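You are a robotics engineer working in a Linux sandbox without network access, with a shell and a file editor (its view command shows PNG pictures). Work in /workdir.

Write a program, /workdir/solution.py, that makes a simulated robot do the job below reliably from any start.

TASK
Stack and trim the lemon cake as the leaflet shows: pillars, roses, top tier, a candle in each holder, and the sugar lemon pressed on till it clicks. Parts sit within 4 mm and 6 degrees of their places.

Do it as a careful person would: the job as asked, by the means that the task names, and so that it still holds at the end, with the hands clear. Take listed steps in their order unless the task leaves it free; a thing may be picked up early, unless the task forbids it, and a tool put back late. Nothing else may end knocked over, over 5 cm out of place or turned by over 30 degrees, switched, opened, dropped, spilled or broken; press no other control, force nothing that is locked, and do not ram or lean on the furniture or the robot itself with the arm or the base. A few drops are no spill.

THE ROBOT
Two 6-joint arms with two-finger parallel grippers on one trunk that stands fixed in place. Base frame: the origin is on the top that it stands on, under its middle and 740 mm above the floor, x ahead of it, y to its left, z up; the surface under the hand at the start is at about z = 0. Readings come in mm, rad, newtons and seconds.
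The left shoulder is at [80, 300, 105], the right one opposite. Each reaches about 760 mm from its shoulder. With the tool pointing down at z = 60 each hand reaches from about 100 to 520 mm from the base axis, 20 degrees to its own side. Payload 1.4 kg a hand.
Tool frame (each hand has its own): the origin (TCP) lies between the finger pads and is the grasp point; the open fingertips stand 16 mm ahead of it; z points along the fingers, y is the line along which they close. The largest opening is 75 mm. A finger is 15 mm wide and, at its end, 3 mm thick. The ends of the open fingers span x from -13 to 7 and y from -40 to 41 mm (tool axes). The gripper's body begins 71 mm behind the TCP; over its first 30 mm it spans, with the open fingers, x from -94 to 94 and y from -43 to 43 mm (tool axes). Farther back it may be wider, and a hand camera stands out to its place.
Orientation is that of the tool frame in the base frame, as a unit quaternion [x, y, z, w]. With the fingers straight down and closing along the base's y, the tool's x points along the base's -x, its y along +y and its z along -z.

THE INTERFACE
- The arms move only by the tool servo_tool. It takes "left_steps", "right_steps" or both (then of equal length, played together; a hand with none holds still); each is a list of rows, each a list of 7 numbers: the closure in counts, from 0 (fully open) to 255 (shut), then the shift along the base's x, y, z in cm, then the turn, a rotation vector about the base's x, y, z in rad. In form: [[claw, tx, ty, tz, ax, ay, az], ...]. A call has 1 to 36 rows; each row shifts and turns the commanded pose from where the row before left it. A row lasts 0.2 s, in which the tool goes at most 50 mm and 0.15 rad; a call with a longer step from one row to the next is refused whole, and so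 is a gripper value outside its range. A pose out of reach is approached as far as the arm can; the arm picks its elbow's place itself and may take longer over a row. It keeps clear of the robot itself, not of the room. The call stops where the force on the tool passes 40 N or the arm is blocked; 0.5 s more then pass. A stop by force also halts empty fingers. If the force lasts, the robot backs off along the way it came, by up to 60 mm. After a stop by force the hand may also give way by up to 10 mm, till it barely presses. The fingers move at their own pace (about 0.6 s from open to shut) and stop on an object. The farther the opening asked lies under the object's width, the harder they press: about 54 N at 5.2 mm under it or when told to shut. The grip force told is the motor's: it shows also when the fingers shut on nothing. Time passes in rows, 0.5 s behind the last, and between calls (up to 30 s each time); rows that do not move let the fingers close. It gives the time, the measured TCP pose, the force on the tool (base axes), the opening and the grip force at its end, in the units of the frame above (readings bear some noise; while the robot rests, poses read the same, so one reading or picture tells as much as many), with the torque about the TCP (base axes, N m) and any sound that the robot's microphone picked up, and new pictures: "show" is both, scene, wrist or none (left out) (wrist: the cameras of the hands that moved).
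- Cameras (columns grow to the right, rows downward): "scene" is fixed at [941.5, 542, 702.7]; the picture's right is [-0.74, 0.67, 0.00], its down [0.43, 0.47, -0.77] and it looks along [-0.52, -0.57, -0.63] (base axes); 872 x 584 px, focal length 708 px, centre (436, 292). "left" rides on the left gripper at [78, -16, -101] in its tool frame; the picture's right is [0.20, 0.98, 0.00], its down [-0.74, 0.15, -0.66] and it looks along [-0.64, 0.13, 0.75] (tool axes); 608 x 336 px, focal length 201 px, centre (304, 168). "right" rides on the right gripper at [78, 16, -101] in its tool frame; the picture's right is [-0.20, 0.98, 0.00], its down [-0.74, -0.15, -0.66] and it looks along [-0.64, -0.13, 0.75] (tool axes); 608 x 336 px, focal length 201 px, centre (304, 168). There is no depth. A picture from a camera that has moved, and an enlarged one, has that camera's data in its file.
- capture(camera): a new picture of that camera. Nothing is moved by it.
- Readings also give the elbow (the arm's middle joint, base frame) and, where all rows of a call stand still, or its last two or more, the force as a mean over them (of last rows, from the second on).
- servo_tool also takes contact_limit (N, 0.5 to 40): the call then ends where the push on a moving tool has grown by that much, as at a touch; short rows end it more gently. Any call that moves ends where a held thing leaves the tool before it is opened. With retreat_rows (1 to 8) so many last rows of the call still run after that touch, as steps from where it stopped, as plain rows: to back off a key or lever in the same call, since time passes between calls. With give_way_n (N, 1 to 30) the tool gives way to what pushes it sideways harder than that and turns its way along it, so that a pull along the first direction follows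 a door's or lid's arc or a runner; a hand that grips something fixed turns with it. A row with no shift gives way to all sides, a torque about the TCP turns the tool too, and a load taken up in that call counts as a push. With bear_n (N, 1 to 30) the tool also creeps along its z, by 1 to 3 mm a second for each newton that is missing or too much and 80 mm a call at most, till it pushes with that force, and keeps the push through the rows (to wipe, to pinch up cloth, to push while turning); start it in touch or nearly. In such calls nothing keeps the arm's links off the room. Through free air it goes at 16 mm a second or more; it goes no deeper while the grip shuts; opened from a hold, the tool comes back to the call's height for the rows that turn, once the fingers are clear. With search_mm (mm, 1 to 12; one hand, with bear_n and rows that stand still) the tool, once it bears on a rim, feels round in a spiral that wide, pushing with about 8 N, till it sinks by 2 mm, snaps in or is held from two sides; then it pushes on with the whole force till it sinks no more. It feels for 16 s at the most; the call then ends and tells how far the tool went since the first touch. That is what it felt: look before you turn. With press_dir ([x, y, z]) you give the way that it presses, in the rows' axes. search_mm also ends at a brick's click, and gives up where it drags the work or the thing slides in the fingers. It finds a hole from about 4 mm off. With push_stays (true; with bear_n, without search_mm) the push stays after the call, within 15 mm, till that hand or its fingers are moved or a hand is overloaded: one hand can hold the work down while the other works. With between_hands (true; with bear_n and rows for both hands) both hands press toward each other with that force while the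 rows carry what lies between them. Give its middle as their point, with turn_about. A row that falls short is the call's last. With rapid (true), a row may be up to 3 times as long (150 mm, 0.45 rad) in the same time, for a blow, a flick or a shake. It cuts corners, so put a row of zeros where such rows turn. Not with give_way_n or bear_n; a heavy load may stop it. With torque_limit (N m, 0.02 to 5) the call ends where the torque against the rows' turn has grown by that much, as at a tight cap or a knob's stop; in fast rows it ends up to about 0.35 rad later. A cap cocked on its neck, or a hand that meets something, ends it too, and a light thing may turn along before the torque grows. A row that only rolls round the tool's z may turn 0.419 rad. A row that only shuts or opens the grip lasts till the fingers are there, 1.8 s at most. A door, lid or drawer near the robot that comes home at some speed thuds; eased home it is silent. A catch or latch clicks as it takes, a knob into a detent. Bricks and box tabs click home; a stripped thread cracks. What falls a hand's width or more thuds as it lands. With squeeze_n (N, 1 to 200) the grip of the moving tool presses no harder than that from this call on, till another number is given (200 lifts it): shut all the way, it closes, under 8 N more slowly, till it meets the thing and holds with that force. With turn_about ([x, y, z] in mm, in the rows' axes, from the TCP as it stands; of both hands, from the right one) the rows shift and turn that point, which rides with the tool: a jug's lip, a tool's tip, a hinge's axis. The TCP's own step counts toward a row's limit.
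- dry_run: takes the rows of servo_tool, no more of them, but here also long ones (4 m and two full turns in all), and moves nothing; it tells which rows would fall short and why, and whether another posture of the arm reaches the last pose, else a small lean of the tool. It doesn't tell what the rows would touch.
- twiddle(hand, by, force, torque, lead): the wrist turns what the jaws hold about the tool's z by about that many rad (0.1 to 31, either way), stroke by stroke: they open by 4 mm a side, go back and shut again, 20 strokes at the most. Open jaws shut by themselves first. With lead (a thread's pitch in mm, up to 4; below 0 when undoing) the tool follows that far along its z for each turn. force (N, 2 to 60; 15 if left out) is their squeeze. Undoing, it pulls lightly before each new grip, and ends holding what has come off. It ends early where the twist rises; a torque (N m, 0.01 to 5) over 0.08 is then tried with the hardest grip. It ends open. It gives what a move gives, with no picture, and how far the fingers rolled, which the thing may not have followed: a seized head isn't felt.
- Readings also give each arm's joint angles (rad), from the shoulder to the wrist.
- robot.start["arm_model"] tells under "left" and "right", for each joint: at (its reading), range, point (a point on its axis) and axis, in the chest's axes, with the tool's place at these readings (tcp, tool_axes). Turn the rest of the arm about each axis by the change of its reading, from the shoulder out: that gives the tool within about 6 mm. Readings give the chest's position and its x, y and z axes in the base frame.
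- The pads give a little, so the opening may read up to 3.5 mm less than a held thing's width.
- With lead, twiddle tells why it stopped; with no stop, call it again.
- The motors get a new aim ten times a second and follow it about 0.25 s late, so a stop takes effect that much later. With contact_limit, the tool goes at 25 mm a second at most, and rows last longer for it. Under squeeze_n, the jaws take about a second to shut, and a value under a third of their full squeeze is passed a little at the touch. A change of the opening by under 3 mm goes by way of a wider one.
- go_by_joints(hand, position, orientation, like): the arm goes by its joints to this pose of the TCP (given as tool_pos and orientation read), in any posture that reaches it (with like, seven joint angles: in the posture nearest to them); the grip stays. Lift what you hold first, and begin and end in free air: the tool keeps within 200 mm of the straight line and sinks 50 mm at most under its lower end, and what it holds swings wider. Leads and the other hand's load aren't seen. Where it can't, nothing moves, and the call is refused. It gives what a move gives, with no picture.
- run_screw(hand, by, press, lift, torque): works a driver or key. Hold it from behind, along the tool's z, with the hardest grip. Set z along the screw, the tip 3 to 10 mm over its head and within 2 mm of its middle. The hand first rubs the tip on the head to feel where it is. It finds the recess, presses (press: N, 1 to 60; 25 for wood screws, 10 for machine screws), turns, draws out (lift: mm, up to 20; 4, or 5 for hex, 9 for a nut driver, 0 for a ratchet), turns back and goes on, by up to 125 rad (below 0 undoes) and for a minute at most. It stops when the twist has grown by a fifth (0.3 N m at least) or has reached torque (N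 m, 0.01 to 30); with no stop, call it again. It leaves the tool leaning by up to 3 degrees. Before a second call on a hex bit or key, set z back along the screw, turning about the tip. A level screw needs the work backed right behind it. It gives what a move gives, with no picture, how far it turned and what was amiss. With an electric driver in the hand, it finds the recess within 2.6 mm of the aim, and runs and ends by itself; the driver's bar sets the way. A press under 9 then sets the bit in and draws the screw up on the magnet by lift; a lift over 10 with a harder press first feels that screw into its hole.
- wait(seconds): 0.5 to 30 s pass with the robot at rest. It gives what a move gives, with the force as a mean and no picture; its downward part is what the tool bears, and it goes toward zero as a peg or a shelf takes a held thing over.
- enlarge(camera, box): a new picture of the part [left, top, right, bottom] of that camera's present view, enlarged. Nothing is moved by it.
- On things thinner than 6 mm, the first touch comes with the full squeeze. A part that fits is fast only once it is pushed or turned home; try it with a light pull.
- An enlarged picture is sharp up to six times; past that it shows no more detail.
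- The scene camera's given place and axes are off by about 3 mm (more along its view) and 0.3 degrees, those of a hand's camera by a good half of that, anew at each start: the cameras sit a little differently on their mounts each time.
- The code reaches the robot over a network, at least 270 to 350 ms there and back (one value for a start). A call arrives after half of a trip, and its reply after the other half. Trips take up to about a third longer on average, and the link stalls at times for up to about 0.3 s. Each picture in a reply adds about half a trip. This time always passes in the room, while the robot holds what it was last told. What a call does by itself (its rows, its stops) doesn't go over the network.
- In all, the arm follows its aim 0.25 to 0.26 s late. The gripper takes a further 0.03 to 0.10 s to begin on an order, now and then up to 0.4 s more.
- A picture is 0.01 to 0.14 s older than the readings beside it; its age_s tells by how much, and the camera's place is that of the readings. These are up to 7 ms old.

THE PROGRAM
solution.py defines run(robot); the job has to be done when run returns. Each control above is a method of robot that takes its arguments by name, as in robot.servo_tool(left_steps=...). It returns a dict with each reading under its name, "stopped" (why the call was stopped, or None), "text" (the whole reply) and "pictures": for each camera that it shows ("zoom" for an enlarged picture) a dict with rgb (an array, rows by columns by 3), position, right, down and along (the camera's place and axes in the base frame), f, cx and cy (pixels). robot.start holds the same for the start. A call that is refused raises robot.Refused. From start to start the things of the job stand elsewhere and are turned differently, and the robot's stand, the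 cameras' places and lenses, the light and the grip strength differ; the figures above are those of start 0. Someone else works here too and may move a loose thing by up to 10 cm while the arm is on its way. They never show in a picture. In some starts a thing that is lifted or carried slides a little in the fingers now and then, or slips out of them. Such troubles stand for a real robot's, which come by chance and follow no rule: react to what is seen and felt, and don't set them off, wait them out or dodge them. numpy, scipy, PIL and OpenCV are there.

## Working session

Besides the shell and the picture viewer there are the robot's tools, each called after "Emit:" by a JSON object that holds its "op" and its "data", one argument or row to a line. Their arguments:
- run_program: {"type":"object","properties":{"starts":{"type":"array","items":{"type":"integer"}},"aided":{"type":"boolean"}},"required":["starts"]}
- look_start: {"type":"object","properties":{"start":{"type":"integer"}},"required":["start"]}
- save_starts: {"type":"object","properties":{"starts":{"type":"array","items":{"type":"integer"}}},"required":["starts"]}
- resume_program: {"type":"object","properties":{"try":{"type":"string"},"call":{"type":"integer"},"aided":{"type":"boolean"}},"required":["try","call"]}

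Start 0 reads:
time: 0.0
left_tool_pos: [396.4, 296.7, 117.4]
left_orientation: [0.0, 1.0, -0.002, -0.008]
left_ft_force: [-0.2, 0.2, 0.2]
left_moment: [-0.01, 0.01, -0.02]
left_grip_width: 75.0
left_finger_force: 0.1
left_joint angles: [0.007, 0.44, 0.0, 1.319, 1.398, 1.567, 0.007]
left_elbow: [193.1, 299.8, 344.0]
right_tool_pos: [396.1, -296.7, 122.8]
right_orientation: [0.001, 1.0, 0.003, -0.013]
right_ft_force: [0.8, -0.1, -0.2]
right_moment: [0.04, 0.03, 0.03]
right_grip_width: 75.3
right_finger_force: 0.1
right_joint angles: [0.005, 0.45, 0.0, 1.285, 1.431, 1.566, 0.007]
right_elbow: [193.7, -294.2, 343.7]
chest position: [0.2, -0.0, 105.1]
chest axes: [[1.0, 0.0, 0.0], [0.0, 1.0, 0.0], [0.0, 0.0, 1.0]]
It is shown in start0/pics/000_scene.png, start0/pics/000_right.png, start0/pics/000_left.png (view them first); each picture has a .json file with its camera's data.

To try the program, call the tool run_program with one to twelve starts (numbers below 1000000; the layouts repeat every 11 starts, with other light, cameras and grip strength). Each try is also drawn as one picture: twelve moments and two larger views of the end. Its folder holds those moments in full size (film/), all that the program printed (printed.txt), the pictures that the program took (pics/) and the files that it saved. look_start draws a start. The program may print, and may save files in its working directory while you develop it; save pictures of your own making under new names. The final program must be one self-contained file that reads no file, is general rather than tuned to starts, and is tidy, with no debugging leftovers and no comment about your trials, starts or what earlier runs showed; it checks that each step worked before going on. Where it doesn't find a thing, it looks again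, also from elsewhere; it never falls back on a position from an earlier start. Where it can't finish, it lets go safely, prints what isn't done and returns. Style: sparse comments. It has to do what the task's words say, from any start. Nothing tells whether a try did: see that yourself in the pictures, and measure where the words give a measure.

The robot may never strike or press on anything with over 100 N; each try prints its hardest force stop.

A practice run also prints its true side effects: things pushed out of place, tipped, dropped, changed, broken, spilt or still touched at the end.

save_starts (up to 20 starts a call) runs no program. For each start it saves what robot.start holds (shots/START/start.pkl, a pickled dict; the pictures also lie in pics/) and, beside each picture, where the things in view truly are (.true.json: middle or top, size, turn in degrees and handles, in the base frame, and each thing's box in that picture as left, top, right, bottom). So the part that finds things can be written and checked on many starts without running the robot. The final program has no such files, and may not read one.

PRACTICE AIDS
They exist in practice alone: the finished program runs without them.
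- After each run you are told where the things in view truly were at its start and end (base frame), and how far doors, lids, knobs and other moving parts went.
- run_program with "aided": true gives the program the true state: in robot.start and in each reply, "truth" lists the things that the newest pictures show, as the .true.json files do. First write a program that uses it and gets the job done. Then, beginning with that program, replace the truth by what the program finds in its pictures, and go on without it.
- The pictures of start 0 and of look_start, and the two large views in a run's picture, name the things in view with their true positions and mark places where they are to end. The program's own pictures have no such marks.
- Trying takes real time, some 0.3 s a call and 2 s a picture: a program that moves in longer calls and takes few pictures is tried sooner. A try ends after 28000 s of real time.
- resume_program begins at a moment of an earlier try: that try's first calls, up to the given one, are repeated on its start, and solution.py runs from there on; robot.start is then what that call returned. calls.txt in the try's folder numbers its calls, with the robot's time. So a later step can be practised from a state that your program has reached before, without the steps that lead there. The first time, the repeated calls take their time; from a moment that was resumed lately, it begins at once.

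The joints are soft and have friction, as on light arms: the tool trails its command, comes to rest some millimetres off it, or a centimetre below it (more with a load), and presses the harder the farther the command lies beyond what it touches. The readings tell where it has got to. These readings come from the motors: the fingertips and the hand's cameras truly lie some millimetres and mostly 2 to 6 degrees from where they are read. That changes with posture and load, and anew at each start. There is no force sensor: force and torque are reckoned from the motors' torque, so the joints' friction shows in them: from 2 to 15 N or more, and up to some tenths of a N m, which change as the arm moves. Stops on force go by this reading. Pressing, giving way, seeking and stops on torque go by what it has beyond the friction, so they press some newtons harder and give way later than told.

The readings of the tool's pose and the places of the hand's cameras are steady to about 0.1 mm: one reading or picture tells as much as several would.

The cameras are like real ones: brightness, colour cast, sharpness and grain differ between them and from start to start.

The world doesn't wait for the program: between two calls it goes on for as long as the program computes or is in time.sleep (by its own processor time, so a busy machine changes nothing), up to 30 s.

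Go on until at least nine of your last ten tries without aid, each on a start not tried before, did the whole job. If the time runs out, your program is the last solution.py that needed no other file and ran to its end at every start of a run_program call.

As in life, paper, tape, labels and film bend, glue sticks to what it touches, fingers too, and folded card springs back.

```bash
cd /workdir; ls -laR . | head -60; cat start0/pics/*.json | head -150; nproc; free -g; python3 -c "import cv2, scipy, numpy; print(cv2.__version__, scipy.__version__, numpy.__version__)"; python3 --version
```

```text
.:
total 16
drwxr-xr-x  4 agent agent 4096 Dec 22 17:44 .
drwxr-xr-x 22 root  root  4096 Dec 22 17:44 ..
drwxr-xr-x  2 agent agent 4096 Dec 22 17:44 pics
drwxr-xr-x  3 agent agent 4096 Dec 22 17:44 start0

./pics:
total 8
drwxr-xr-x 2 agent agent 4096 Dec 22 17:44 .
drwxr-xr-x 4 agent agent 4096 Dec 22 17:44 ..

./start0:
total 12
drwxr-xr-x 3 agent agent 4096 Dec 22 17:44 .
drwxr-xr-x 4 agent agent 4096 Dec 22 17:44 ..
drwxr-xr-x 2 agent agent 4096 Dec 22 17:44 pics

./start0/pics:
total 1276
drwxr-xr-x 2 agent agent   4096 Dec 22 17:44 .
drwxr-xr-x 3 agent agent   4096 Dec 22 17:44 ..
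-rw-r--r-- 1 agent agent    196 Jan  1  1970 000_left.json
-rw-r--r-- 1 agent agent 283131 Jan  1  1970 000_left.png
-rw-r--r-- 1 agent agent    198 Jan  1  1970 000_right.json
-rw-r--r-- 1 agent agent 267524 Jan  1  1970 000_right.png
-rw-r--r-- 1 agent agent    193 Jan  1  1970 000_scene.json
-rw-r--r-- 1 agent agent 727704 Jan  1  1970 000_scene.png
{"position": [320.5, 282.4, 218.7], "right": [-0.2027, 0.9793, -0.0006], "down": [0.7488, 0.1553, 0.6443], "along": [0.6311, 0.1302, -0.7647], "f": 200.6, "cx": 304.0, "cy": 168.0, "age_s": 0.026}{"position": [320.5, -281.8, 224.4], "right": [0.2048, 0.9788, -0.0009], "down": [0.7549, -0.1574, 0.6367], "along": [0.6231, -0.1311, -0.7711], "f": 200.6, "cx": 304.0, "cy": 168.0, "age_s": 0.044}{"position": [941.5, 542.0, 702.7], "right": [-0.7403, 0.6723, 0.0], "down": [0.4262, 0.4692, -0.7734], "along": [-0.52, -0.5725, -0.6339], "f": 707.9, "cx": 436.0, "cy": 292.0, "age_s": 0.025}2
               total        used        free      shared  buff/cache   available
Mem:               3           0           3           0           0           3
Swap:              0           0           0
4.12.0 1.16.1 2.3.5
Python 3.13.15
```

View /workdir/start0/pics/000_scene.png

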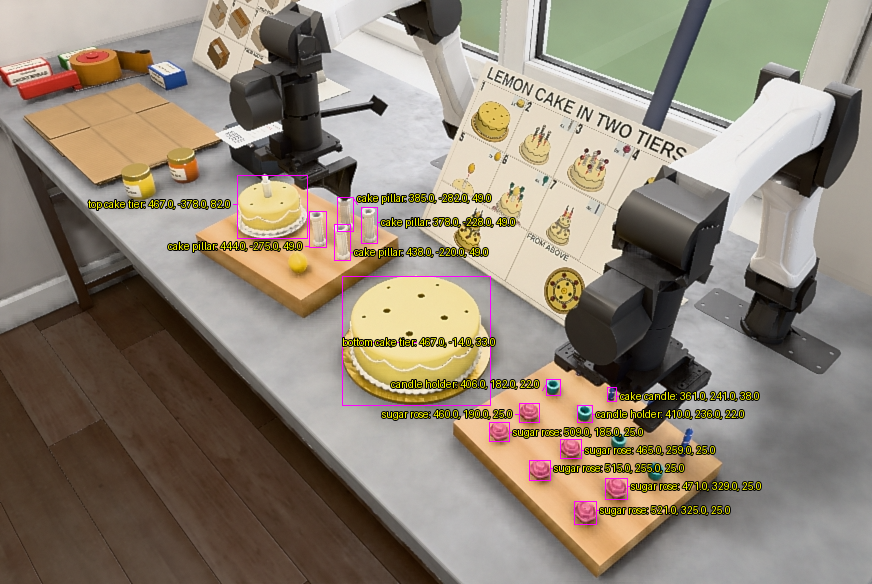

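View /workdir/start0/pics/000_left.png

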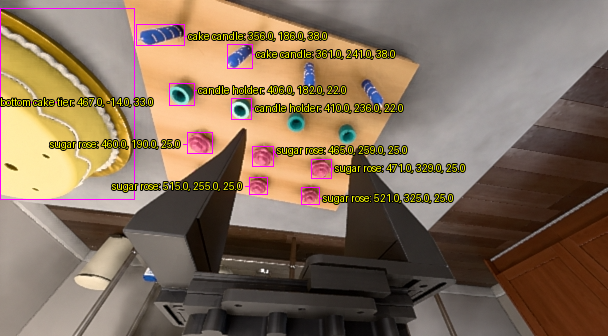

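View /workdir/start0/pics/000_right.png

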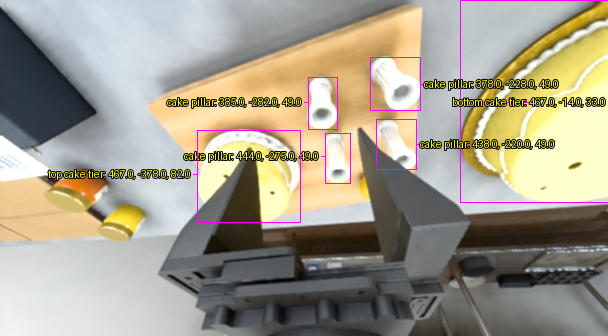

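Emit:
{"op": "save_starts", "data": {
  "starts": [0,1,2,3,4,5,6,7,8,9,10,11,12,13,14,15,16,17,18,19]
}}

```text
shots/0: start.pkl, pics/000_scene.true.json, pics/000_right.true.json, pics/000_left.true.json
shots/1: start.pkl, pics/000_scene.true.json, pics/000_right.true.json, pics/000_left.true.json
shots/2: start.pkl, pics/000_scene.true.json, pics/000_right.true.json, pics/000_left.true.json
shots/3: start.pkl, pics/000_scene.true.json, pics/000_right.true.json, pics/000_left.true.json
shots/4: start.pkl, pics/000_scene.true.json, pics/000_right.true.json, pics/000_left.true.json
shots/5: start.pkl, pics/000_scene.true.json, pics/000_right.true.json, pics/000_left.true.json
shots/6: start.pkl, pics/000_scene.true.json, pics/000_right.true.json, pics/000_left.true.json
shots/7: start.pkl, pics/000_scene.true.json, pics/000_right.true.json, pics/000_left.true.json
shots/8: start.pkl, pics/000_scene.true.json, pics/000_right.true.json, pics/000_left.true.json
shots/9: start.pkl, pics/000_scene.true.json, pics/000_right.true.json, pics/000_left.true.json
shots/10: start.pkl, pics/000_scene.true.json, pics/000_right.true.json, pics/000_left.true.json
shots/11: start.pkl, pics/000_scene.true.json, pics/000_right.true.json, pics/000_left.true.json
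shots/12: start.pkl, pics/000_scene.true.json, pics/000_right.true.json, pics/000_left.true.json
shots/13: start.pkl, pics/000_scene.true.json, pics/000_right.true.json, pics/000_left.true.json
shots/14: start.pkl, pics/000_scene.true.json, pics/000_right.true.json, pics/000_left.true.json
shots/15: start.pkl, pics/000_scene.true.json, pics/000_right.true.json, pics/000_left.true.json
shots/16: start.pkl, pics/000_scene.true.json, pics/000_right.true.json, pics/000_left.true.json
shots/17: start.pkl, pics/000_scene.true.json, pics/000_right.true.json, pics/000_left.true.json
shots/18: start.pkl, pics/000_scene.true.json, pics/000_right.true.json, pics/000_left.true.json
shots/19: start.pkl, pics/000_scene.true.json, pics/000_right.true.json, pics/000_left.true.json
```

Emit:
{"op": "look_start", "data": {
  "start": 1
}}

```text
time: 0.0
left_tool_pos: [219.4, 510.1, 112.9]
left_orientation: [0.0, 1.0, 0.003, -0.004]
left_ft_force: [0.3, 0.6, -0.5]
left_moment: [0.01, -0.04, 0.0]
left_grip_width: 75.0
left_finger_force: 0.0
left_joint angles: [-0.798, 0.079, 0.0, 1.792, 1.271, 1.58, -0.798]
left_elbow: [90.9, 327.5, 368.5]
right_tool_pos: [397.2, -296.5, 122.6]
right_orientation: [-0.001, 1.0, 0.003, -0.011]
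right_ft_force: [-0.6, -0.2, -0.1]
right_moment: [0.04, 0.02, 0.03]
right_grip_width: 75.0
right_finger_force: 0.1
right_joint angles: [0.007, 0.452, 0.0, 1.283, 1.429, 1.566, 0.005]
right_elbow: [194.2, -296.7, 344.9]
chest position: [-0.1, 0.2, 105.0]
chest axes: [[1.0, 0.0, 0.0], [0.0, 1.0, 0.0], [0.0, 0.0, 1.0]]
pictures: runs/002_start1/pics/000_scene.png, runs/002_start1/pics/000_right.png, runs/002_start1/pics/000_left.png
```

```bash
cd /workdir; ls shots/0 shots/0/pics; cat shots/0/pics/000_scene.true.json; echo; cat shots/0/pics/000_left.true.json; echo; python3 -c "
import pickle
s=pickle.load(open('shots/0/start.pkl','rb'))
for k,v in s.items():
    if k=='pictures':
        for c,p in v.items(): print(c,{a:(b if a!='rgb' else b.shape) for a,b in p.items()})
    else: print(k,':',v)
"
```

```text
shots/0:
pics
start.pkl

shots/0/pics:
000_left.json
000_left.png
000_left.true.json
000_right.json
000_right.png
000_right.true.json
000_scene.json
000_scene.png
000_scene.true.json
{"time_s": 0.0, "things": [{"name": "bottom cake tier", "centre": [467.0, -14.0, 33.0], "size": [210.0, 210.0, 66.0], "yaw": 82.0, "tilt": 0, "foot_top_z": [0.0, 66.0], "box": [342, 276, 490, 405]}, {"name": "cake pillar", "centre": [444.0, -275.0, 49.0], "size": [21.0, 21.0, 85.0], "yaw": 97.0, "tilt": 0, "foot_top_z": [7.0, 92.0], "box": [309, 211, 326, 247]}, {"name": "cake pillar", "centre": [438.0, -220.0, 49.0], "size": [21.0, 21.0, 85.0], "yaw": 97.0, "tilt": 0, "foot_top_z": [7.0, 92.0], "box": [334, 224, 350, 260]}, {"name": "cake pillar", "centre": [385.0, -282.0, 49.0], "size": [21.0, 21.0, 85.0], "yaw": 97.0, "tilt": 0, "foot_top_z": [7.0, 92.0], "box": [337, 197, 353, 231]}, {"name": "cake pillar", "centre": [378.0, -228.0, 49.0], "size": [21.0, 21.0, 85.0], "yaw": 97.0, "tilt":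 0, "foot_top_z": [7.0, 92.0], "box": [361, 207, 377, 243]}, {"name": "sugar rose", "centre": [509.0, 185.0, 25.0], "size": [24.0, 24.0, 36.0], "yaw": 85.0, "tilt": 0, "foot_top_z": [7.0, 43.0], "box": [489, 422, 509, 441]}, {"name": "sugar rose", "centre": [515.0, 255.0, 25.0], "size": [24.0, 24.0, 36.0], "yaw": 85.0, "tilt": 0, "foot_top_z": [7.0, 43.0], "box": [529, 460, 550, 480]}, {"name": "sugar rose", "centre": [521.0, 325.0, 25.0], "size": [24.0, 24.0, 36.0], "yaw": 85.0, "tilt": 0, "foot_top_z": [7.0, 43.0], "box": [574, 501, 596, 524]}, {"name": "sugar rose", "centre": [460.0, 190.0, 25.0], "size": [24.0, 24.0, 36.0], "yaw": 85.0, "tilt": 0, "foot_top_z": [7.0, 43.0], "box": [519, 403, 539, 422]}, {"name": "sugar rose", "centre": [465.0, 259.0, 25.0], "size": [24.0, 24.0, 36.0], "yaw": 85.0, "tilt": 0, "foot_top_z": [7.0, 43.0], "box": [560, 439, 581, 458]}, {"name": "sugar rose", "centre": [471.0, 329.0, 25.0], "size": [24.0, 24.0, 36.0], "yaw": 85.0, "tilt": 0, "foot_top_z": [7.0, 43.0], "box": [605, 478, 627, 499]}, {"name": "top cake tier", "centre": [467.0, -378.0, 82.0], "size": [116.0, 116.0, 90.0], "yaw": 97.0, "tilt": 0, "foot_top_z": [37.0, 127.0], "box": [237, 175, 307, 238]}, {"name": "candle holder", "centre": [406.0, 182.0, 22.0], "size": [17.0, 17.0, 31.0], "yaw": 85.0, "tilt": 0, "foot_top_z": [7.0, 38.0], "box": [546, 379, 560, 395]}, {"name": "cake candle", "centre": [356.0, 186.0, 38.0], "size": [8.0, 8.0, 64.0], "yaw": 85.0, "tilt": 0, "foot_top_z": [6.0, 70.0]}, {"name": "candle holder", "centre": [410.0, 236.0, 22.0], "size": [17.0, 17.0, 31.0], "yaw": 85.0, "tilt": 0, "foot_top_z": [7.0, 38.0], "box": [577, 405, 592, 422]}, {"name": "cake candle", "centre": [361.0, 241.0, 38.0], "size": [8.0, 8.0, 64.0], "yaw": 85.0, "tilt": 0, "foot_top_z":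 [6.0, 70.0], "box": [607, 387, 616, 401]}]}
{"time_s": 0.0, "things": [{"name": "bottom cake tier", "centre": [467.0, -14.0, 33.0], "size": [210.0, 210.0, 66.0], "yaw": 82.0, "tilt": 0, "foot_top_z": [0.0, 66.0], "box": [0, 8, 134, 199]}, {"name": "cake pillar", "centre": [444.0, -275.0, 49.0], "size": [21.0, 21.0, 85.0], "yaw": 97.0, "tilt": 0, "foot_top_z": [7.0, 92.0]}, {"name": "cake pillar", "centre": [438.0, -220.0, 49.0], "size": [21.0, 21.0, 85.0], "yaw": 97.0, "tilt": 0, "foot_top_z": [7.0, 92.0]}, {"name": "cake pillar", "centre": [385.0, -282.0, 49.0], "size": [21.0, 21.0, 85.0], "yaw": 97.0, "tilt": 0, "foot_top_z": [7.0, 92.0]}, {"name": "cake pillar", "centre": [378.0, -228.0, 49.0], "size": [21.0, 21.0, 85.0], "yaw": 97.0, "tilt": 0, "foot_top_z": [7.0, 92.0]}, {"name": "sugar rose", "centre": [509.0, 185.0, 25.0], "size": [24.0, 24.0, 36.0], "yaw": 85.0, "tilt": 0, "foot_top_z": [7.0, 43.0]}, {"name": "sugar rose", "centre": [515.0, 255.0, 25.0], "size": [24.0, 24.0, 36.0], "yaw": 85.0, "tilt": 0, "foot_top_z": [7.0, 43.0], "box": [249, 177, 267, 194]}, {"name": "sugar rose", "centre": [521.0, 325.0, 25.0], "size": [24.0, 24.0, 36.0], "yaw": 85.0, "tilt": 0, "foot_top_z": [7.0, 43.0], "box": [301, 187, 319, 204]}, {"name": "sugar rose", "centre": [460.0, 190.0, 25.0], "size": [24.0, 24.0, 36.0], "yaw": 85.0, "tilt": 0, "foot_top_z": [7.0, 43.0], "box": [187, 132, 212, 153]}, {"name": "sugar rose", "centre": [465.0, 259.0, 25.0], "size": [24.0, 24.0, 36.0], "yaw": 85.0, "tilt": 0, "foot_top_z": [7.0, 43.0], "box": [252, 146, 273, 166]}, {"name": "sugar rose", "centre": [471.0, 329.0, 25.0], "size": [24.0, 24.0, 36.0], "yaw": 85.0, "tilt": 0, "foot_top_z": [7.0, 43.0], "box": [311, 159, 331, 178]}, {"name": "top cake tier", "centre": [467.0, -378.0, 82.0],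 "size": [116.0, 116.0, 90.0], "yaw": 97.0, "tilt": 0, "foot_top_z": [37.0, 127.0]}, {"name": "candle holder", "centre": [406.0, 182.0, 22.0], "size": [17.0, 17.0, 31.0], "yaw": 85.0, "tilt": 0, "foot_top_z": [7.0, 38.0], "box": [169, 83, 194, 105]}, {"name": "cake candle", "centre": [356.0, 186.0, 38.0], "size": [8.0, 8.0, 64.0], "yaw": 85.0, "tilt": 0, "foot_top_z": [6.0, 70.0], "box": [136, 24, 184, 45]}, {"name": "candle holder", "centre": [410.0, 236.0, 22.0], "size": [17.0, 17.0, 31.0], "yaw": 85.0, "tilt": 0, "foot_top_z": [7.0, 38.0], "box": [231, 98, 251, 119]}, {"name": "cake candle", "centre": [361.0, 241.0, 38.0], "size": [8.0, 8.0, 64.0], "yaw": 85.0, "tilt": 0, "foot_top_z": [6.0, 70.0], "box": [227, 44, 252, 68]}]}
stopped : None
text : time: 0.0
left_tool_pos: [396.4, 296.7, 117.4]
left_orientation: [0.0, 1.0, -0.002, -0.008]
left_ft_force: [-0.2, 0.2, 0.2]
left_moment: [-0.01, 0.01, -0.02]
left_grip_width: 75.0
left_finger_force: 0.1
left_joint angles: [0.007, 0.44, 0.0, 1.319, 1.398, 1.567, 0.007]
left_elbow: [193.1, 299.8, 344.0]
right_tool_pos: [396.1, -296.7, 122.8]
right_orientation: [0.001, 1.0, 0.003, -0.013]
right_ft_force: [0.8, -0.1, -0.2]
right_moment: [0.04, 0.03, 0.03]
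right_grip_width: 75.3
right_finger_force: 0.1
right_joint angles: [0.005, 0.45, 0.0, 1.285, 1.431, 1.566, 0.007]
right_elbow: [193.7, -294.2, 343.7]
chest position: [0.2, -0.0, 105.1]
chest axes: [[1.0, 0.0, 0.0], [0.0, 1.0, 0.0], [0.0, 0.0, 1.0]]
time : 0.0
left_tool_pos : [396.4, 296.7, 117.4]
left_orientation : [0.0, 1.0, -0.002, -0.008]
left_ft_force : [-0.2, 0.2, 0.2]
left_moment : [-0.01, 0.01, -0.02]
left_grip_width : 75.0
left_finger_force : 0.1
left_joint angles : [0.007, 0.44, 0.0, 1.319, 1.398, 1.567, 0.007]
left_elbow : [193.1, 299.8, 344.0]
right_tool_pos : [396.1, -296.7, 122.8]
right_orientation : [0.001, 1.0, 0.003, -0.013]
right_ft_force : [0.8, -0.1, -0.2]
right_moment : [0.04, 0.03, 0.03]
right_grip_width : 75.3
right_finger_force : 0.1
right_joint angles : [0.005, 0.45, 0.0, 1.285, 1.431, 1.566, 0.007]
right_elbow : [193.7, -294.2, 343.7]
chest position : [0.2, -0.0, 105.1]
chest axes : [[1.0, 0.0, 0.0], [0.0, 1.0, 0.0], [0.0, 0.0, 1.0]]
scene {'position': array([941.5, 542. , 702.7]), 'right': array([-0.7403,  0.6723,  0.    ]), 'down': array([ 0.4262,  0.4692, -0.7734]), 'along': array([-0.52  , -0.5725, -0.6339]), 'f': 707.9, 'cx': 436.0, 'cy': 292.0, 'age_s': 0.025, 'rgb': (584, 872, 3)}
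right {'position': array([ 320.5, -281.8,  224.4]), 'right': array([ 2.048e-01,  9.788e-01, -9.000e-04]), 'down': array([ 0.7549, -0.1574,  0.6367]), 'along': array([ 0.6231, -0.1311, -0.7711]), 'f': 200.6, 'cx': 304.0, 'cy': 168.0, 'age_s': 0.044, 'rgb': (336, 608, 3)}
left {'position': array([320.5, 282.4, 218.7]), 'right': array([-2.027e-01,  9.793e-01, -6.000e-04]), 'down': array([0.7488, 0.1553, 0.6443]), 'along': array([ 0.6311,  0.1302, -0.7647]), 'f': 200.6, 'cx': 304.0, 'cy': 168.0, 'age_s': 0.026, 'rgb': (336, 608, 3)}
arm_model : {'left': {'at': [0.00716, 0.43895, 0.0, 1.32034, 1.39801, 1.56661, 0.00716], 'range': [[-2.58309, 3.01942], [-1.53589, 2.05949], [0.0, 0.0], [0.03491, 3.05433], [-1.53589, 1.53589], [0.03491, 3.10669], [-2.05949, 2.05949]], 'point': [[60.0, 300.0, -40.9], [80.0, 299.8, 0.0], [80.0, 299.8, 0.0], [192.2, 299.0, 239.0], [444.1, 297.2, 252.0], [482.4, 297.0, 177.4], [442.4, 297.1, 142.7]], 'axis': [[0.0, 0.0, -1.0], [0.0071, 1.0, 0.0], [0.0, 0.0, 0.0], [0.0071, 1.0, 0.0], [0.0071, 1.0, 0.0], [0.9999, -0.0071, -0.0158], [0.0158, 0.0041, 0.9999]], 'slides': [False, False, False, False, False, False, False], 'tcp': [396.3, 296.6, 12.4], 'tool_axes': [[-0.9999, -0.0001, 0.0158], [-0.0001, 1.0, -0.0041], [-0.0158, -0.0041, -0.9999]]}, 'right': {'at': [0.00611, 0.45029, 0.0, 1.28509, 1.43204, 1.56591, 0.00768], 'range': [[-2.58309, 3.01942], [-1.53589, 2.05949], [0.0, 0.0], [0.03491, 3.05433], [-1.53589, 1.53589], [0.03491, 3.10669], [-2.05949, 2.05949]], 'point': [[60.0, -300.0, -40.9], [80.0, -299.9, 0.0], [80.0, -299.9, 0.0], [194.9, -299.2, 237.7], [446.4, -297.6, 256.8], [484.0, -297.4, 181.8], [443.6, -297.5, 147.5]], 'axis': [[0.0, 0.0, 1.0], [-0.0061, 1.0, 0.0], [0.0, 0.0, 0.0], [-0.0061, 1.0, 0.0], [-0.0061, 1.0, 0.0], [-0.9997, -0.0061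, 0.0258], [-0.0258, 0.0047, -0.9997]], 'slides': [False, False, False, False, False, False, False], 'tcp': [396.2, -296.8, 17.7], 'tool_axes': [[-0.9997, 0.0016, 0.0258], [0.0017, 1.0, 0.0046], [-0.0258, 0.0047, -0.9997]]}}
```

View /workdir/runs/002_start1/pics/000_scene.png

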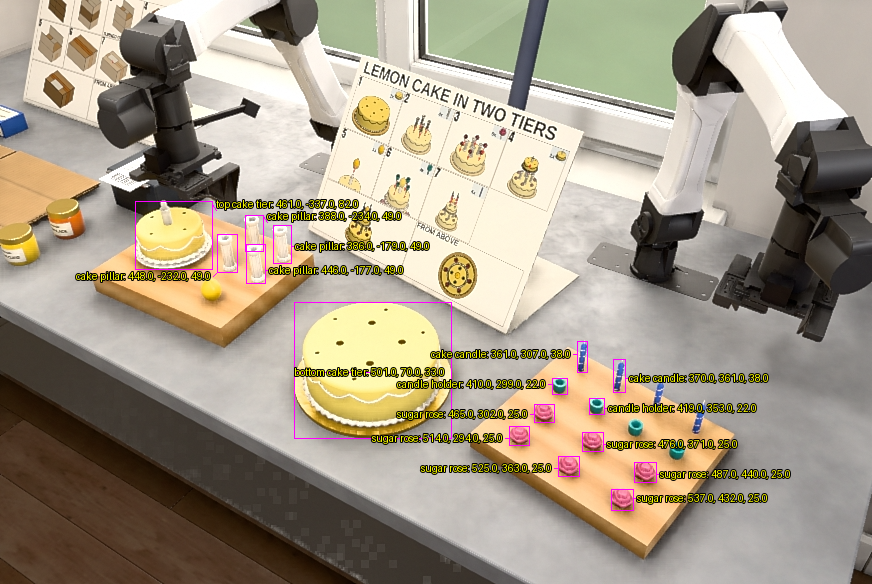

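```bash
cd /workdir; mkdir -p dev v; cat > dev/montage.py <<'E'
import pickle, numpy as np, cv2, json
ims=[]
for i in range(12):
    s=pickle.load(open(f'shots/{i}/start.pkl','rb'))
    im=s['pictures']['scene']['rgb'][:,:,::-1].copy()
    cv2.putText(im,str(i),(10,40),0,1.4,(0,0,255),3)
    ims.append(cv2.resize(im,(654,438),interpolation=cv2.INTER_AREA))
cv2.imwrite('v/m.png',np.vstack([np.hstack(ims[r*3:r*3+3]) for r in range(4)]))
for i in range(20):
    s=pickle.load(open(f'shots/{i}/start.pkl','rb'))
    T=json.load(open(f'shots/{i}/pics/000_scene.true.json'))['things']
    p=s['pictures']['scene']
    print(i,s['left_tool_pos'],s['right_tool_pos'],p['position'],p['f'],s['pictures']['left']['f'],s['pictures']['right']['f'])
    print('    ',[(t['name'],t['centre'],t['yaw']) for t in T if 'tier' in t['name']], len(T), [ (t['centre'],t['yaw']) for t in T if 'rose' in t['name']][:1])
E
python3 dev/montage.py
cat > solution.py <<'E'
from PIL import Image
def run(robot):
    for i,b in enumerate([[310,50,600,330],[345,70,445,150],[430,100,560,200],[325,140,425,260],[400,160,500,240],[410,230,510,320],[90,180,320,340],[130,190,220,275],[200,205,300,310],[285,290,460,440],[490,330,740,540],[530,330,640,430]]):
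        r=robot.enlarge(camera='scene',box=b)
        print(r['text']); print({k:(v if k!='rgb' else v.shape) for k,v in r['pictures']['zoom'].items()})
E
```

```text
0 [396.4, 296.7, 117.4] [396.1, -296.7, 122.8] [941.5 542.  702.7] 707.9 200.6 200.6
     [('bottom cake tier', [467.0, -14.0, 33.0], 82.0), ('top cake tier', [467.0, -378.0, 82.0], 97.0)] 16 [([509.0, 185.0, 25.0], 85.0)]
1 [219.4, 510.1, 112.9] [397.2, -296.5, 122.6] [1122.8  552.3  745.8] 802.3 200.6 200.6
     [('bottom cake tier', [501.0, 70.0, 33.0], 79.0), ('top cake tier', [461.0, -337.0, 82.0], 92.0)] 16 [([514.0, 294.0, 25.0], 81.0)]
2 [211.4, 619.1, 116.1] [396.8, -296.6, 121.9] [ 819.5 -433.5  859.4] 650.4 200.6 200.6
     [('bottom cake tier', [397.0, 141.0, 33.0], 87.0), ('top cake tier', [437.0, -230.0, 82.0], 105.0)] 16 [([467.0, 341.0, 25.0], 80.0)]
3 [396.9, 297.0, 117.5] [396.7, -296.3, 122.6] [ 905.5 -661.6 1233.1] 802.3 200.6 200.6
     [('bottom cake tier', [474.0, -37.0, 33.0], 63.0), ('top cake tier', [419.0, -426.0, 82.0], 82.0)] 16 [([520.0, 182.0, 25.0], 82.0)]
4 [398.1, 296.7, 116.2] [398.7, -296.3, 121.5] [ 890.1 -497.5  875.7] 667.3 200.6 200.6
     [('bottom cake tier', [489.0, -43.0, 33.0], 73.0), ('top cake tier', [456.0, -396.0, 82.0], 101.0)] 16 [([539.0, 196.0, 25.0], 101.0)]
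5 [391.9, 296.6, 111.3] [397.7, -296.9, 121.5] [973.6 555.6 732.7] 731.5 200.6 200.6
     [('bottom cake tier', [487.0, -89.0, 33.0], 75.0), ('top cake tier', [475.0, -445.0, 82.0], 92.0)] 16 [([517.0, 211.0, 25.0], 77.0)]
6 [396.3, 296.9, 117.2] [397.8, -296.7, 122.3] [865.2 370.2 864.3] 677.6 200.6 200.6
     [('bottom cake tier', [446.0, -28.0, 33.0], 94.0), ('top cake tier', [447.0, -381.0, 82.0], 93.0)] 16 [([546.0, 187.0, 25.0], 100.0)]
7 [397.0, 296.5, 117.4] [396.4, -297.0, 122.9] [1068.9 -604.6  652.4] 802.3 200.6 200.6
     [('bottom cake tier', [491.0, -42.0, 33.0], 97.0), ('top cake tier', [513.0, -393.0, 82.0], 117.0)] 16 [([549.0, 169.0, 25.0], 99.0)]
8 [395.8, 296.5, 117.7] [396.9, -296.9, 122.6] [ 971.1 -567.4  804.5] 741.4 200.6 200.6
     [('bottom cake tier', [466.0, -78.0, 33.0], 83.0), ('top cake tier', [455.0, -441.0, 82.0], 88.0)] 16 [([541.0, 171.0, 25.0], 94.0)]
9 [397.9, 296.4, 117.0] [397.5, -296.5, 121.9] [ 980.  -737.7 1164.6] 802.3 200.6 200.6
     [('bottom cake tier', [475.0, -15.0, 33.0], 108.0), ('top cake tier', [469.0, -428.0, 82.0], 94.0)] 16 [([517.0, 220.0, 25.0], 77.0)]
10 [397.3, 296.5, 117.0] [396.6, -296.4, 122.1] [1113.6  946.  1396.3] 802.3 200.6 200.6
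     [('bottom cake tier', [408.0, 66.0, 33.0], 86.0), ('top cake tier', [444.0, -284.0, 82.0], 98.0)] 16 [([534.0, 266.0, 25.0], 86.0)]
11 [396.2, 296.6, 117.6] [396.6, -296.9, 122.8] [ 899.8 -665.8 1196. ] 802.3 200.6 200.6
     [('bottom cake tier', [467.0, -14.0, 33.0], 82.0), ('top cake tier', [467.0, -378.0, 82.0], 97.0)] 16 [([509.0, 185.0, 25.0], 85.0)]
12 [219.1, 509.8, 113.0] [397.1, -296.4, 122.6] [1109.4  647.6 1209. ] 802.3 200.6 200.6
     [('bottom cake tier', [501.0, 70.0, 33.0], 79.0), ('top cake tier', [461.0, -337.0, 82.0], 92.0)] 16 [([514.0, 294.0, 25.0], 81.0)]
13 [211.3, 619.1, 116.3] [396.8, -296.5, 122.2] [846.6 856.2 733.3] 746.5 200.6 200.6
     [('bottom cake tier', [397.0, 141.0, 33.0], 87.0), ('top cake tier', [437.0, -230.0, 82.0], 105.0)] 16 [([467.0, 341.0, 25.0], 80.0)]
14 [396.4, 296.9, 117.3] [396.8, -296.4, 122.5] [1016.1  493.4  690.7] 726.1 200.6 200.6
     [('bottom cake tier', [474.0, -37.0, 33.0], 63.0), ('top cake tier', [419.0, -426.0, 82.0], 82.0)] 16 [([520.0, 182.0, 25.0], 82.0)]
15 [398.2, 296.6, 116.7] [398.4, -296.5, 121.4] [1076.2 -542.2  686.7] 802.3 200.6 200.6
     [('bottom cake tier', [489.0, -43.0, 33.0], 73.0), ('top cake tier', [456.0, -396.0, 82.0], 101.0)] 16 [([539.0, 196.0, 25.0], 101.0)]
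16 [392.0, 296.8, 111.5] [397.7, -296.8, 121.8] [ 888.   -51.1 1055.5] 731.5 200.6 200.6
     [('bottom cake tier', [487.0, -89.0, 33.0], 75.0), ('top cake tier', [475.0, -445.0, 82.0], 92.0)] 16 [([517.0, 211.0, 25.0], 77.0)]
17 [396.0, 297.0, 117.2] [397.7, -296.5, 122.3] [1294.9  661.7  776.2] 802.3 200.6 200.6
     [('bottom cake tier', [446.0, -28.0, 33.0], 94.0), ('top cake tier', [447.0, -381.0, 82.0], 93.0)] 16 [([546.0, 187.0, 25.0], 100.0)]
18 [397.0, 296.6, 117.4] [396.0, -296.8, 122.6] [ 755.6 -603.4  872.7] 572.3 200.6 200.6
     [('bottom cake tier', [491.0, -42.0, 33.0], 97.0), ('top cake tier', [513.0, -393.0, 82.0], 117.0)] 16 [([549.0, 169.0, 25.0], 99.0)]
19 [396.0, 296.6, 117.7] [396.9, -297.0, 122.5] [837.8 518.6 780.1] 631.5 200.6 200.6
     [('bottom cake tier', [466.0, -78.0, 33.0], 83.0), ('top cake tier', [455.0, -441.0, 82.0], 88.0)] 16 [([541.0, 171.0, 25.0], 94.0)]
```

Emit:
{"op": "run_program", "data": {
  "starts": [1]
}}

```text
start 1: the program ran to its end; ended at 6 s after 12 calls; force stops 0; side effects: none; picture: runs/003_start1/film.png
truly, at the start (base frame, mm): bottom cake tier middle [501.0, 70.0, 33.0], turned 79.0 degrees; cake pillar middle [448.0, -232.0, 49.0], turned 92.0 degrees; cake pillar middle [446.0, -177.0, 49.0], turned 92.0 degrees; cake pillar middle [388.0, -234.0, 49.0], turned 92.0 degrees; cake pillar middle [386.0, -179.0, 49.0], turned 92.0 degrees; sugar rose middle [514.0, 294.0, 25.0], turned 81.0 degrees; sugar rose middle [525.0, 363.0, 25.0], turned 81.0 degrees; sugar rose middle [537.0, 432.0, 25.0], turned 81.0 degrees; sugar rose middle [465.0, 302.0, 25.0], turned 81.0 degrees; sugar rose middle [476.0, 371.0, 25.0], turned 81.0 degrees; sugar rose middle [487.0, 440.0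, 25.0], turned 81.0 degrees; top cake tier middle [461.0, -337.0, 82.0], turned 92.0 degrees; candle holder middle [410.0, 299.0, 22.0], turned 81.0 degrees; cake candle middle [361.0, 307.0, 38.0], turned 81.0 degrees; candle holder middle [419.0, 353.0, 22.0], turned 81.0 degrees; cake candle middle [370.0, 361.0, 38.0], turned 81.0 degrees
truly, at the end (base frame, mm): bottom cake tier middle [501.0, 70.0, 33.0], turned 79.0 degrees; cake pillar middle [448.0, -232.0, 49.0], turned 92.0 degrees; cake pillar middle [446.0, -177.0, 49.0], turned 92.0 degrees; cake pillar middle [388.0, -234.0, 49.0], turned 92.0 degrees; cake pillar middle [386.0, -179.0, 49.0], turned 92.0 degrees; sugar rose middle [514.0, 294.0, 25.0], turned 81.0 degrees; sugar rose middle [525.0, 363.0, 25.0], turned 81.0 degrees; sugar rose middle [537.0, 432.0, 25.0], turned 81.0 degrees; sugar rose middle [465.0, 302.0, 25.0], turned 81.0 degrees; sugar rose middle [476.0, 371.0, 25.0], turned 81.0 degrees; sugar rose middle [487.0, 440.0, 25.0], turned 81.0 degrees; top cake tier middle [461.0, -337.0, 82.0], turned 92.0 degrees; candle holder middle [410.0, 299.0, 22.0], turned 81.0 degrees; cake candle middle [361.0, 307.0, 38.0], turned 81.0 degrees; candle holder middle [419.0, 353.0, 22.0], turned 81.0 degrees; cake candle middle [370.0, 361.0, 38.0], turned 81.0 degrees
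3904.3, 'cx': 732.9, 'cy': 739.7, 'age_s': 0.022, 'rgb': (584, 872, 3)}
7.30 times; it has an f, cx and cy of its own
{'position': array([1122.8,  552.3,  745.8]), 'right': array([-0.5278,  0.8494,  0.    ]), 'down': array([ 0.5169,  0.3212, -0.7935]), 'along': array([-0.674 , -0.4188, -0.6085]), 'f': 5856.5, 'cx': 333.8, 'cy': 963.6, 'age_s': 0.036, 'rgb': (584, 872, 3)}
6.49 times; it has an f, cx and cy of its own
{'position': array([1122.8,  552.3,  745.8]), 'right': array([-0.5278,  0.8494,  0.    ]), 'down': array([ 0.5169,  0.3212, -0.7935]), 'along': array([-0.674 , -0.4188, -0.6085]), 'f': 5205.8, 'cx': 280.3, 'cy': 402.3, 'age_s': 0.024, 'rgb': (584, 872, 3)}
3.65 times; it has an f, cx and cy of its own
{'position': array([1122.8,  552.3,  745.8]), 'right': array([-0.5278,  0.8494,  0.    ]), 'down': array([ 0.5169,  0.3212, -0.7935]), 'along': array([-0.674 , -0.4188, -0.6085]), 'f': 2928.3, 'cx': 1279.2, 'cy': 408.8, 'age_s': 0.028, 'rgb': (584, 872, 3)}
6.87 times; it has an f, cx and cy of its own
{'position': array([1122.8,  552.3,  745.8]), 'right': array([-0.5278,  0.8494,  0.    ]), 'down': array([ 0.5169,  0.3212, -0.7935]), 'along': array([-0.674 , -0.4188, -0.6085]), 'f': 5512.0, 'cx': 2229.2, 'cy': 700.8, 'age_s': 0.039, 'rgb': (584, 872, 3)}
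5.56 times; it has an f, cx and cy of its own
{'position': array([1122.8,  552.3,  745.8]), 'right': array([-0.5278,  0.8494,  0.    ]), 'down': array([ 0.5169,  0.3212, -0.7935]), 'along': array([-0.674 , -0.4188, -0.6085]), 'f': 4462.1, 'cx': 1470.5, 'cy': 483.9, 'age_s': 0.017, 'rgb': (584, 872, 3)}
3.89 times; it has an f, cx and cy of its own
{'position': array([1122.8,  552.3,  745.8]), 'right': array([-0.5278,  0.8494,  0.    ]), 'down': array([ 0.5169,  0.3212, -0.7935]), 'along': array([-0.674 , -0.4188, -0.6085]), 'f': 3123.5, 'cx': 683.2, 'cy': 7.8, 'age_s': 0.028, 'rgb': (584, 872, 3)}
2.78 times; it has an f, cx and cy of its own
{'position': array([1122.8,  552.3,  745.8]), 'right': array([-0.5278,  0.8494,  0.    ]), 'down': array([ 0.5169,  0.3212, -0.7935]), 'along': array([-0.674 , -0.4188, -0.6085]), 'f': 2231.1, 'cx': -61.8, 'cy': -105.7, 'age_s': 0.035, 'rgb': (584, 872, 3)}
5.84 times; it has an f, cx and cy of its own
{'position': array([1122.8,  552.3,  745.8]), 'right': array([-0.5278,  0.8494,  0.    ]), 'down': array([ 0.5169,  0.3212, -0.7935]), 'along': array([-0.674 , -0.4188, -0.6085]), 'f': 4685.2, 'cx': -434.2, 'cy': -221.9, 'age_s': 0.046, 'rgb': (584, 872, 3)}
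```

View /workdir/v/m.png

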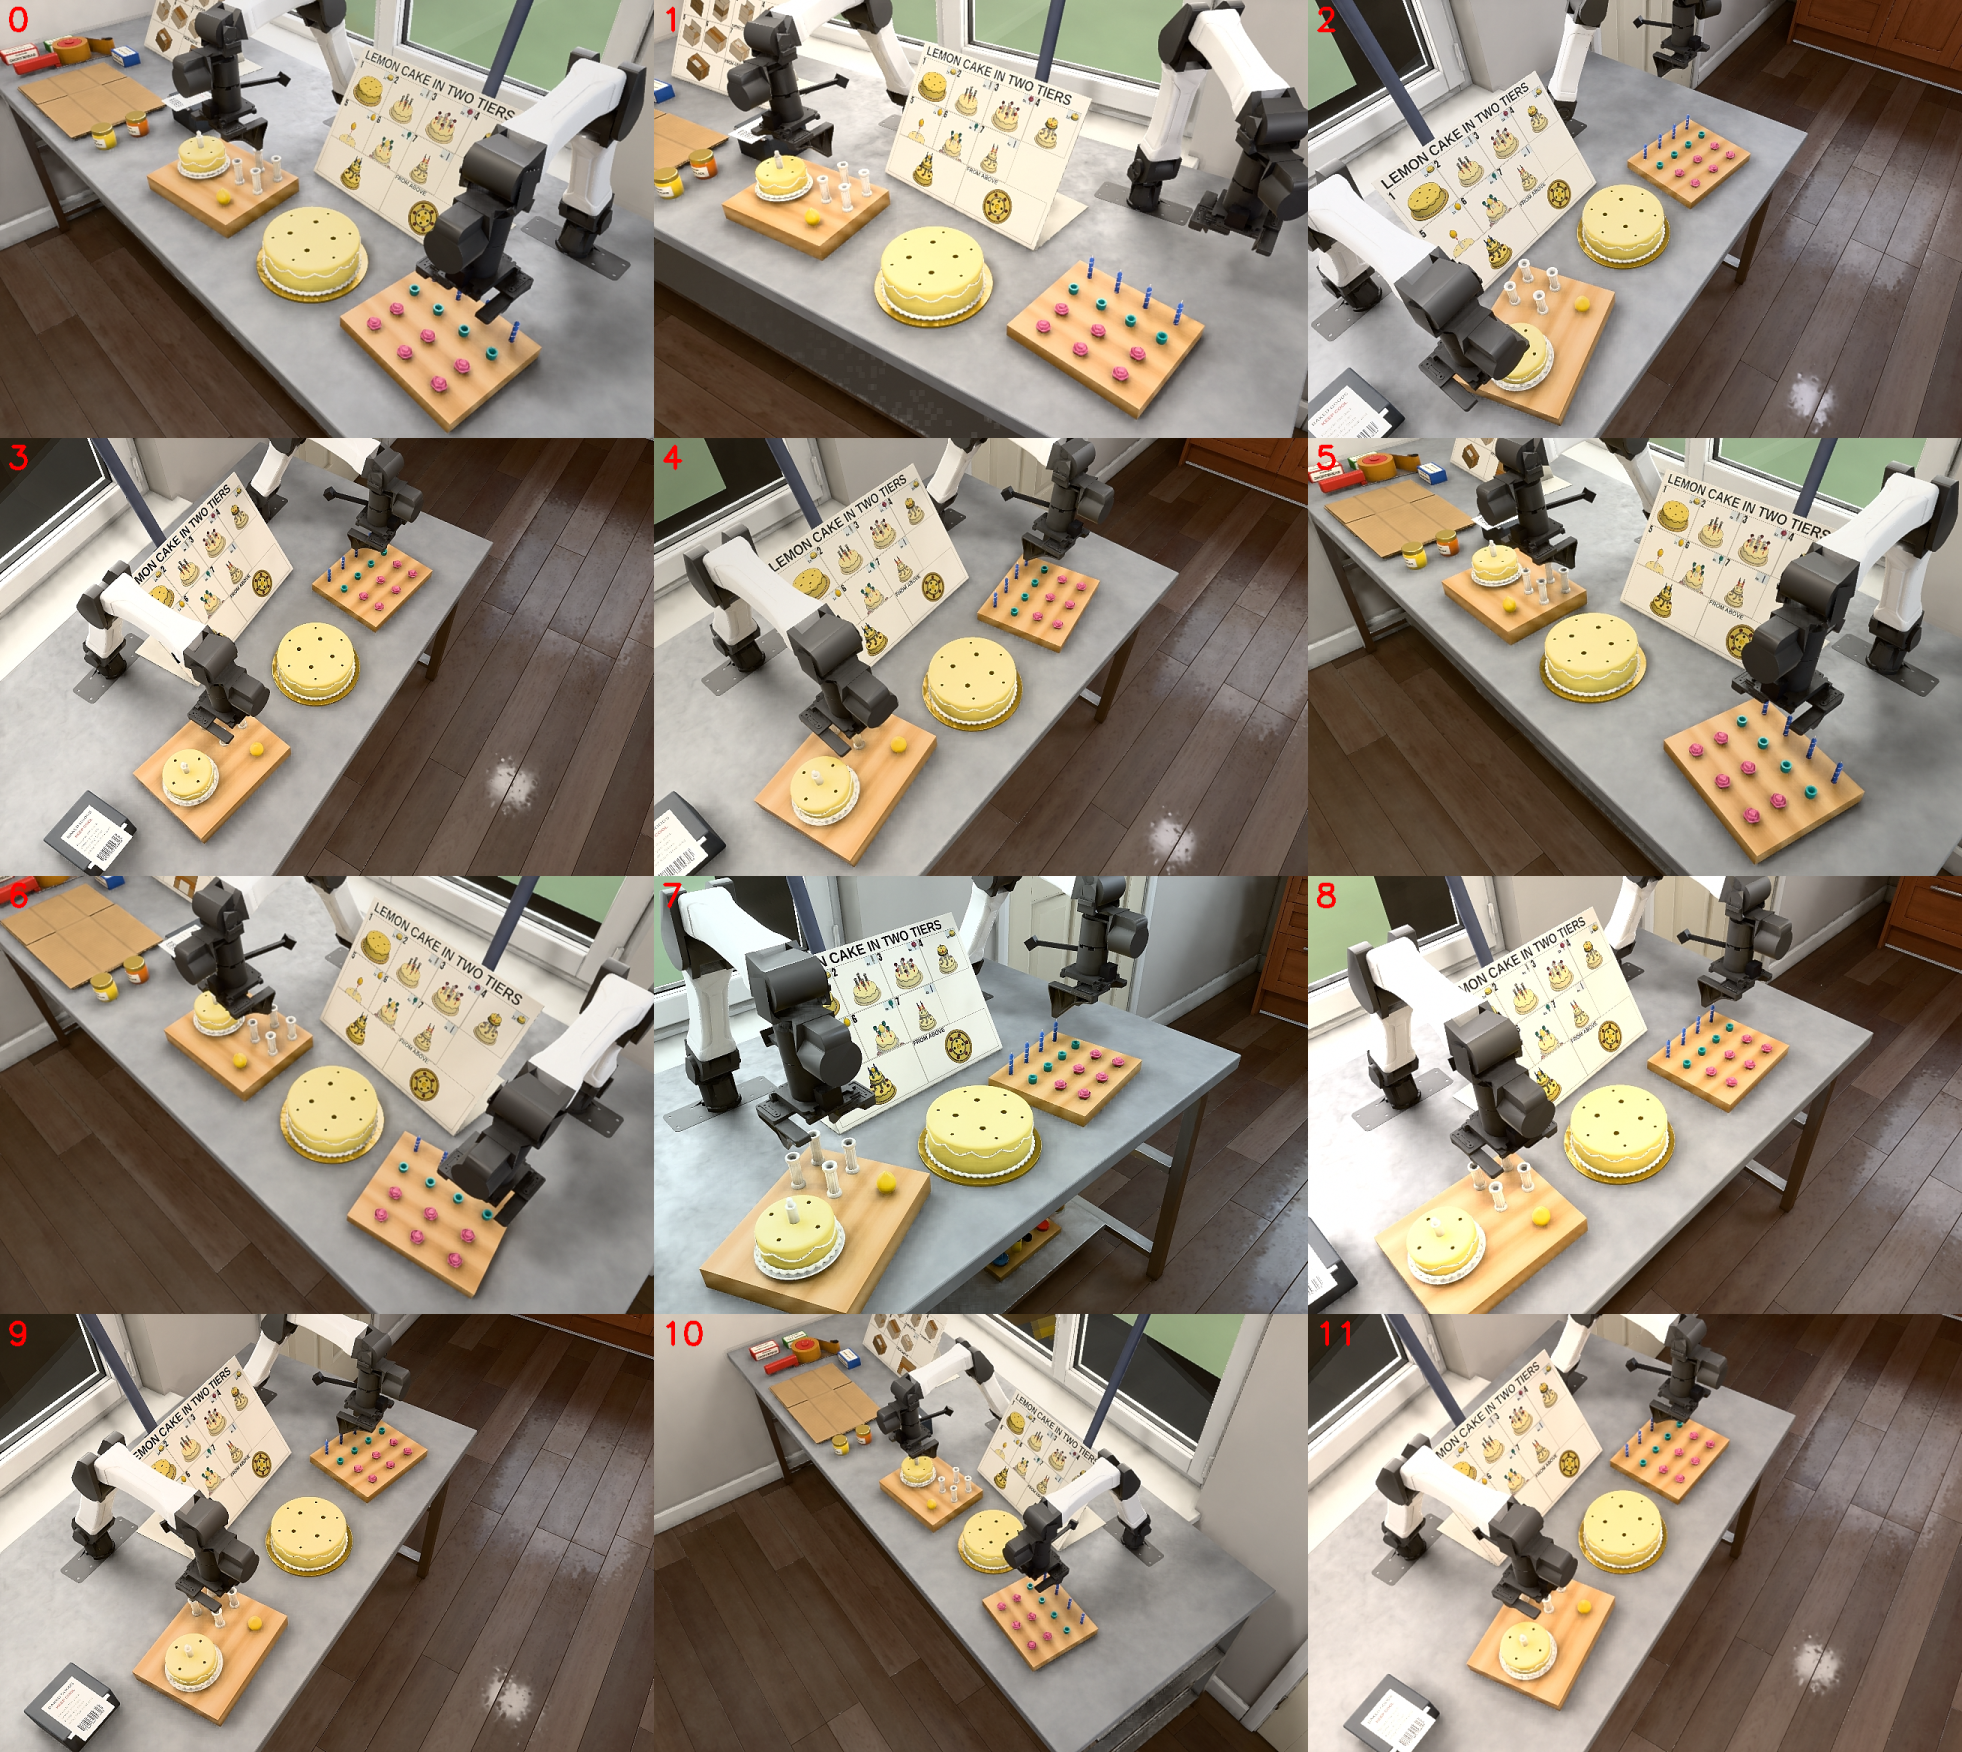

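```bash
cd /workdir; ls runs/003_start1 runs/003_start1/*/; cat runs/003_start1/calls.txt
```

```text
runs/003_start1:
calls.txt
film
film.png
pics
printed.txt
solution.py

runs/003_start1/film/:
00_0s.png
01_0s.png
02_0s.png
03_5s.png
04_5s.png
05_5s.png
06_5s.png
07_5s.png
08_5s.png
09_6s.png
10_6s.png
11_6s.png

runs/003_start1/pics/:
000_left.json
000_left.png
000_right.json
000_right.png
000_scene.json
000_scene.png
001_zoom.json
001_zoom.png
002_zoom.json
002_zoom.png
003_zoom.json
003_zoom.png
004_zoom.json
004_zoom.png
005_zoom.json
005_zoom.png
006_zoom.json
006_zoom.png
007_zoom.json
007_zoom.png
008_zoom.json
008_zoom.png
009_zoom.json
009_zoom.png
010_zoom.json
010_zoom.png
011_zoom.json
011_zoom.png
013_zoom.json
013_zoom.png
1 0.2 s enlarge
2 0.8 s enlarge
3 1.3 s enlarge
4 1.8 s enlarge
5 2.3 s enlarge
6 2.8 s enlarge
7 3.3 s enlarge
8 3.8 s enlarge
9 4.4 s enlarge
10 4.9 s enlarge
11 5.5 s enlarge
12 6.0 s enlarge
```

```bash
cd /workdir; cat > dev/tile.py <<'E'
import sys,cv2,numpy as np
out,cols,scale=sys.argv[1],int(sys.argv[2]),float(sys.argv[3])
ims=[]
for f in sys.argv[4:]:
    im=cv2.imread(f); im=cv2.resize(im,None,fx=scale,fy=scale,interpolation=cv2.INTER_AREA if scale<1 else cv2.INTER_CUBIC)
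    cv2.putText(im,f.split('/')[-1][:-4],(4,16),0,0.5,(0,0,255),1); ims.append(im)
h=max(i.shape[0] for i in ims); w=max(i.shape[1] for i in ims)
rows=(len(ims)+cols-1)//cols
M=np.zeros((rows*h,cols*w,3),np.uint8)
for k,i in enumerate(ims): M[k//cols*h:k//cols*h+i.shape[0],k%cols*w:k%cols*w+i.shape[1]]=i
cv2.imwrite(out,M)
E
P=runs/003_start1/pics; python3 dev/tile.py v/a.png 2 1 $P/00[1-6]_zoom.png; python3 dev/tile.py v/b.png 2 1 $P/00[7-9]_zoom.png $P/01*_zoom.png
```

```text
(no output)
```

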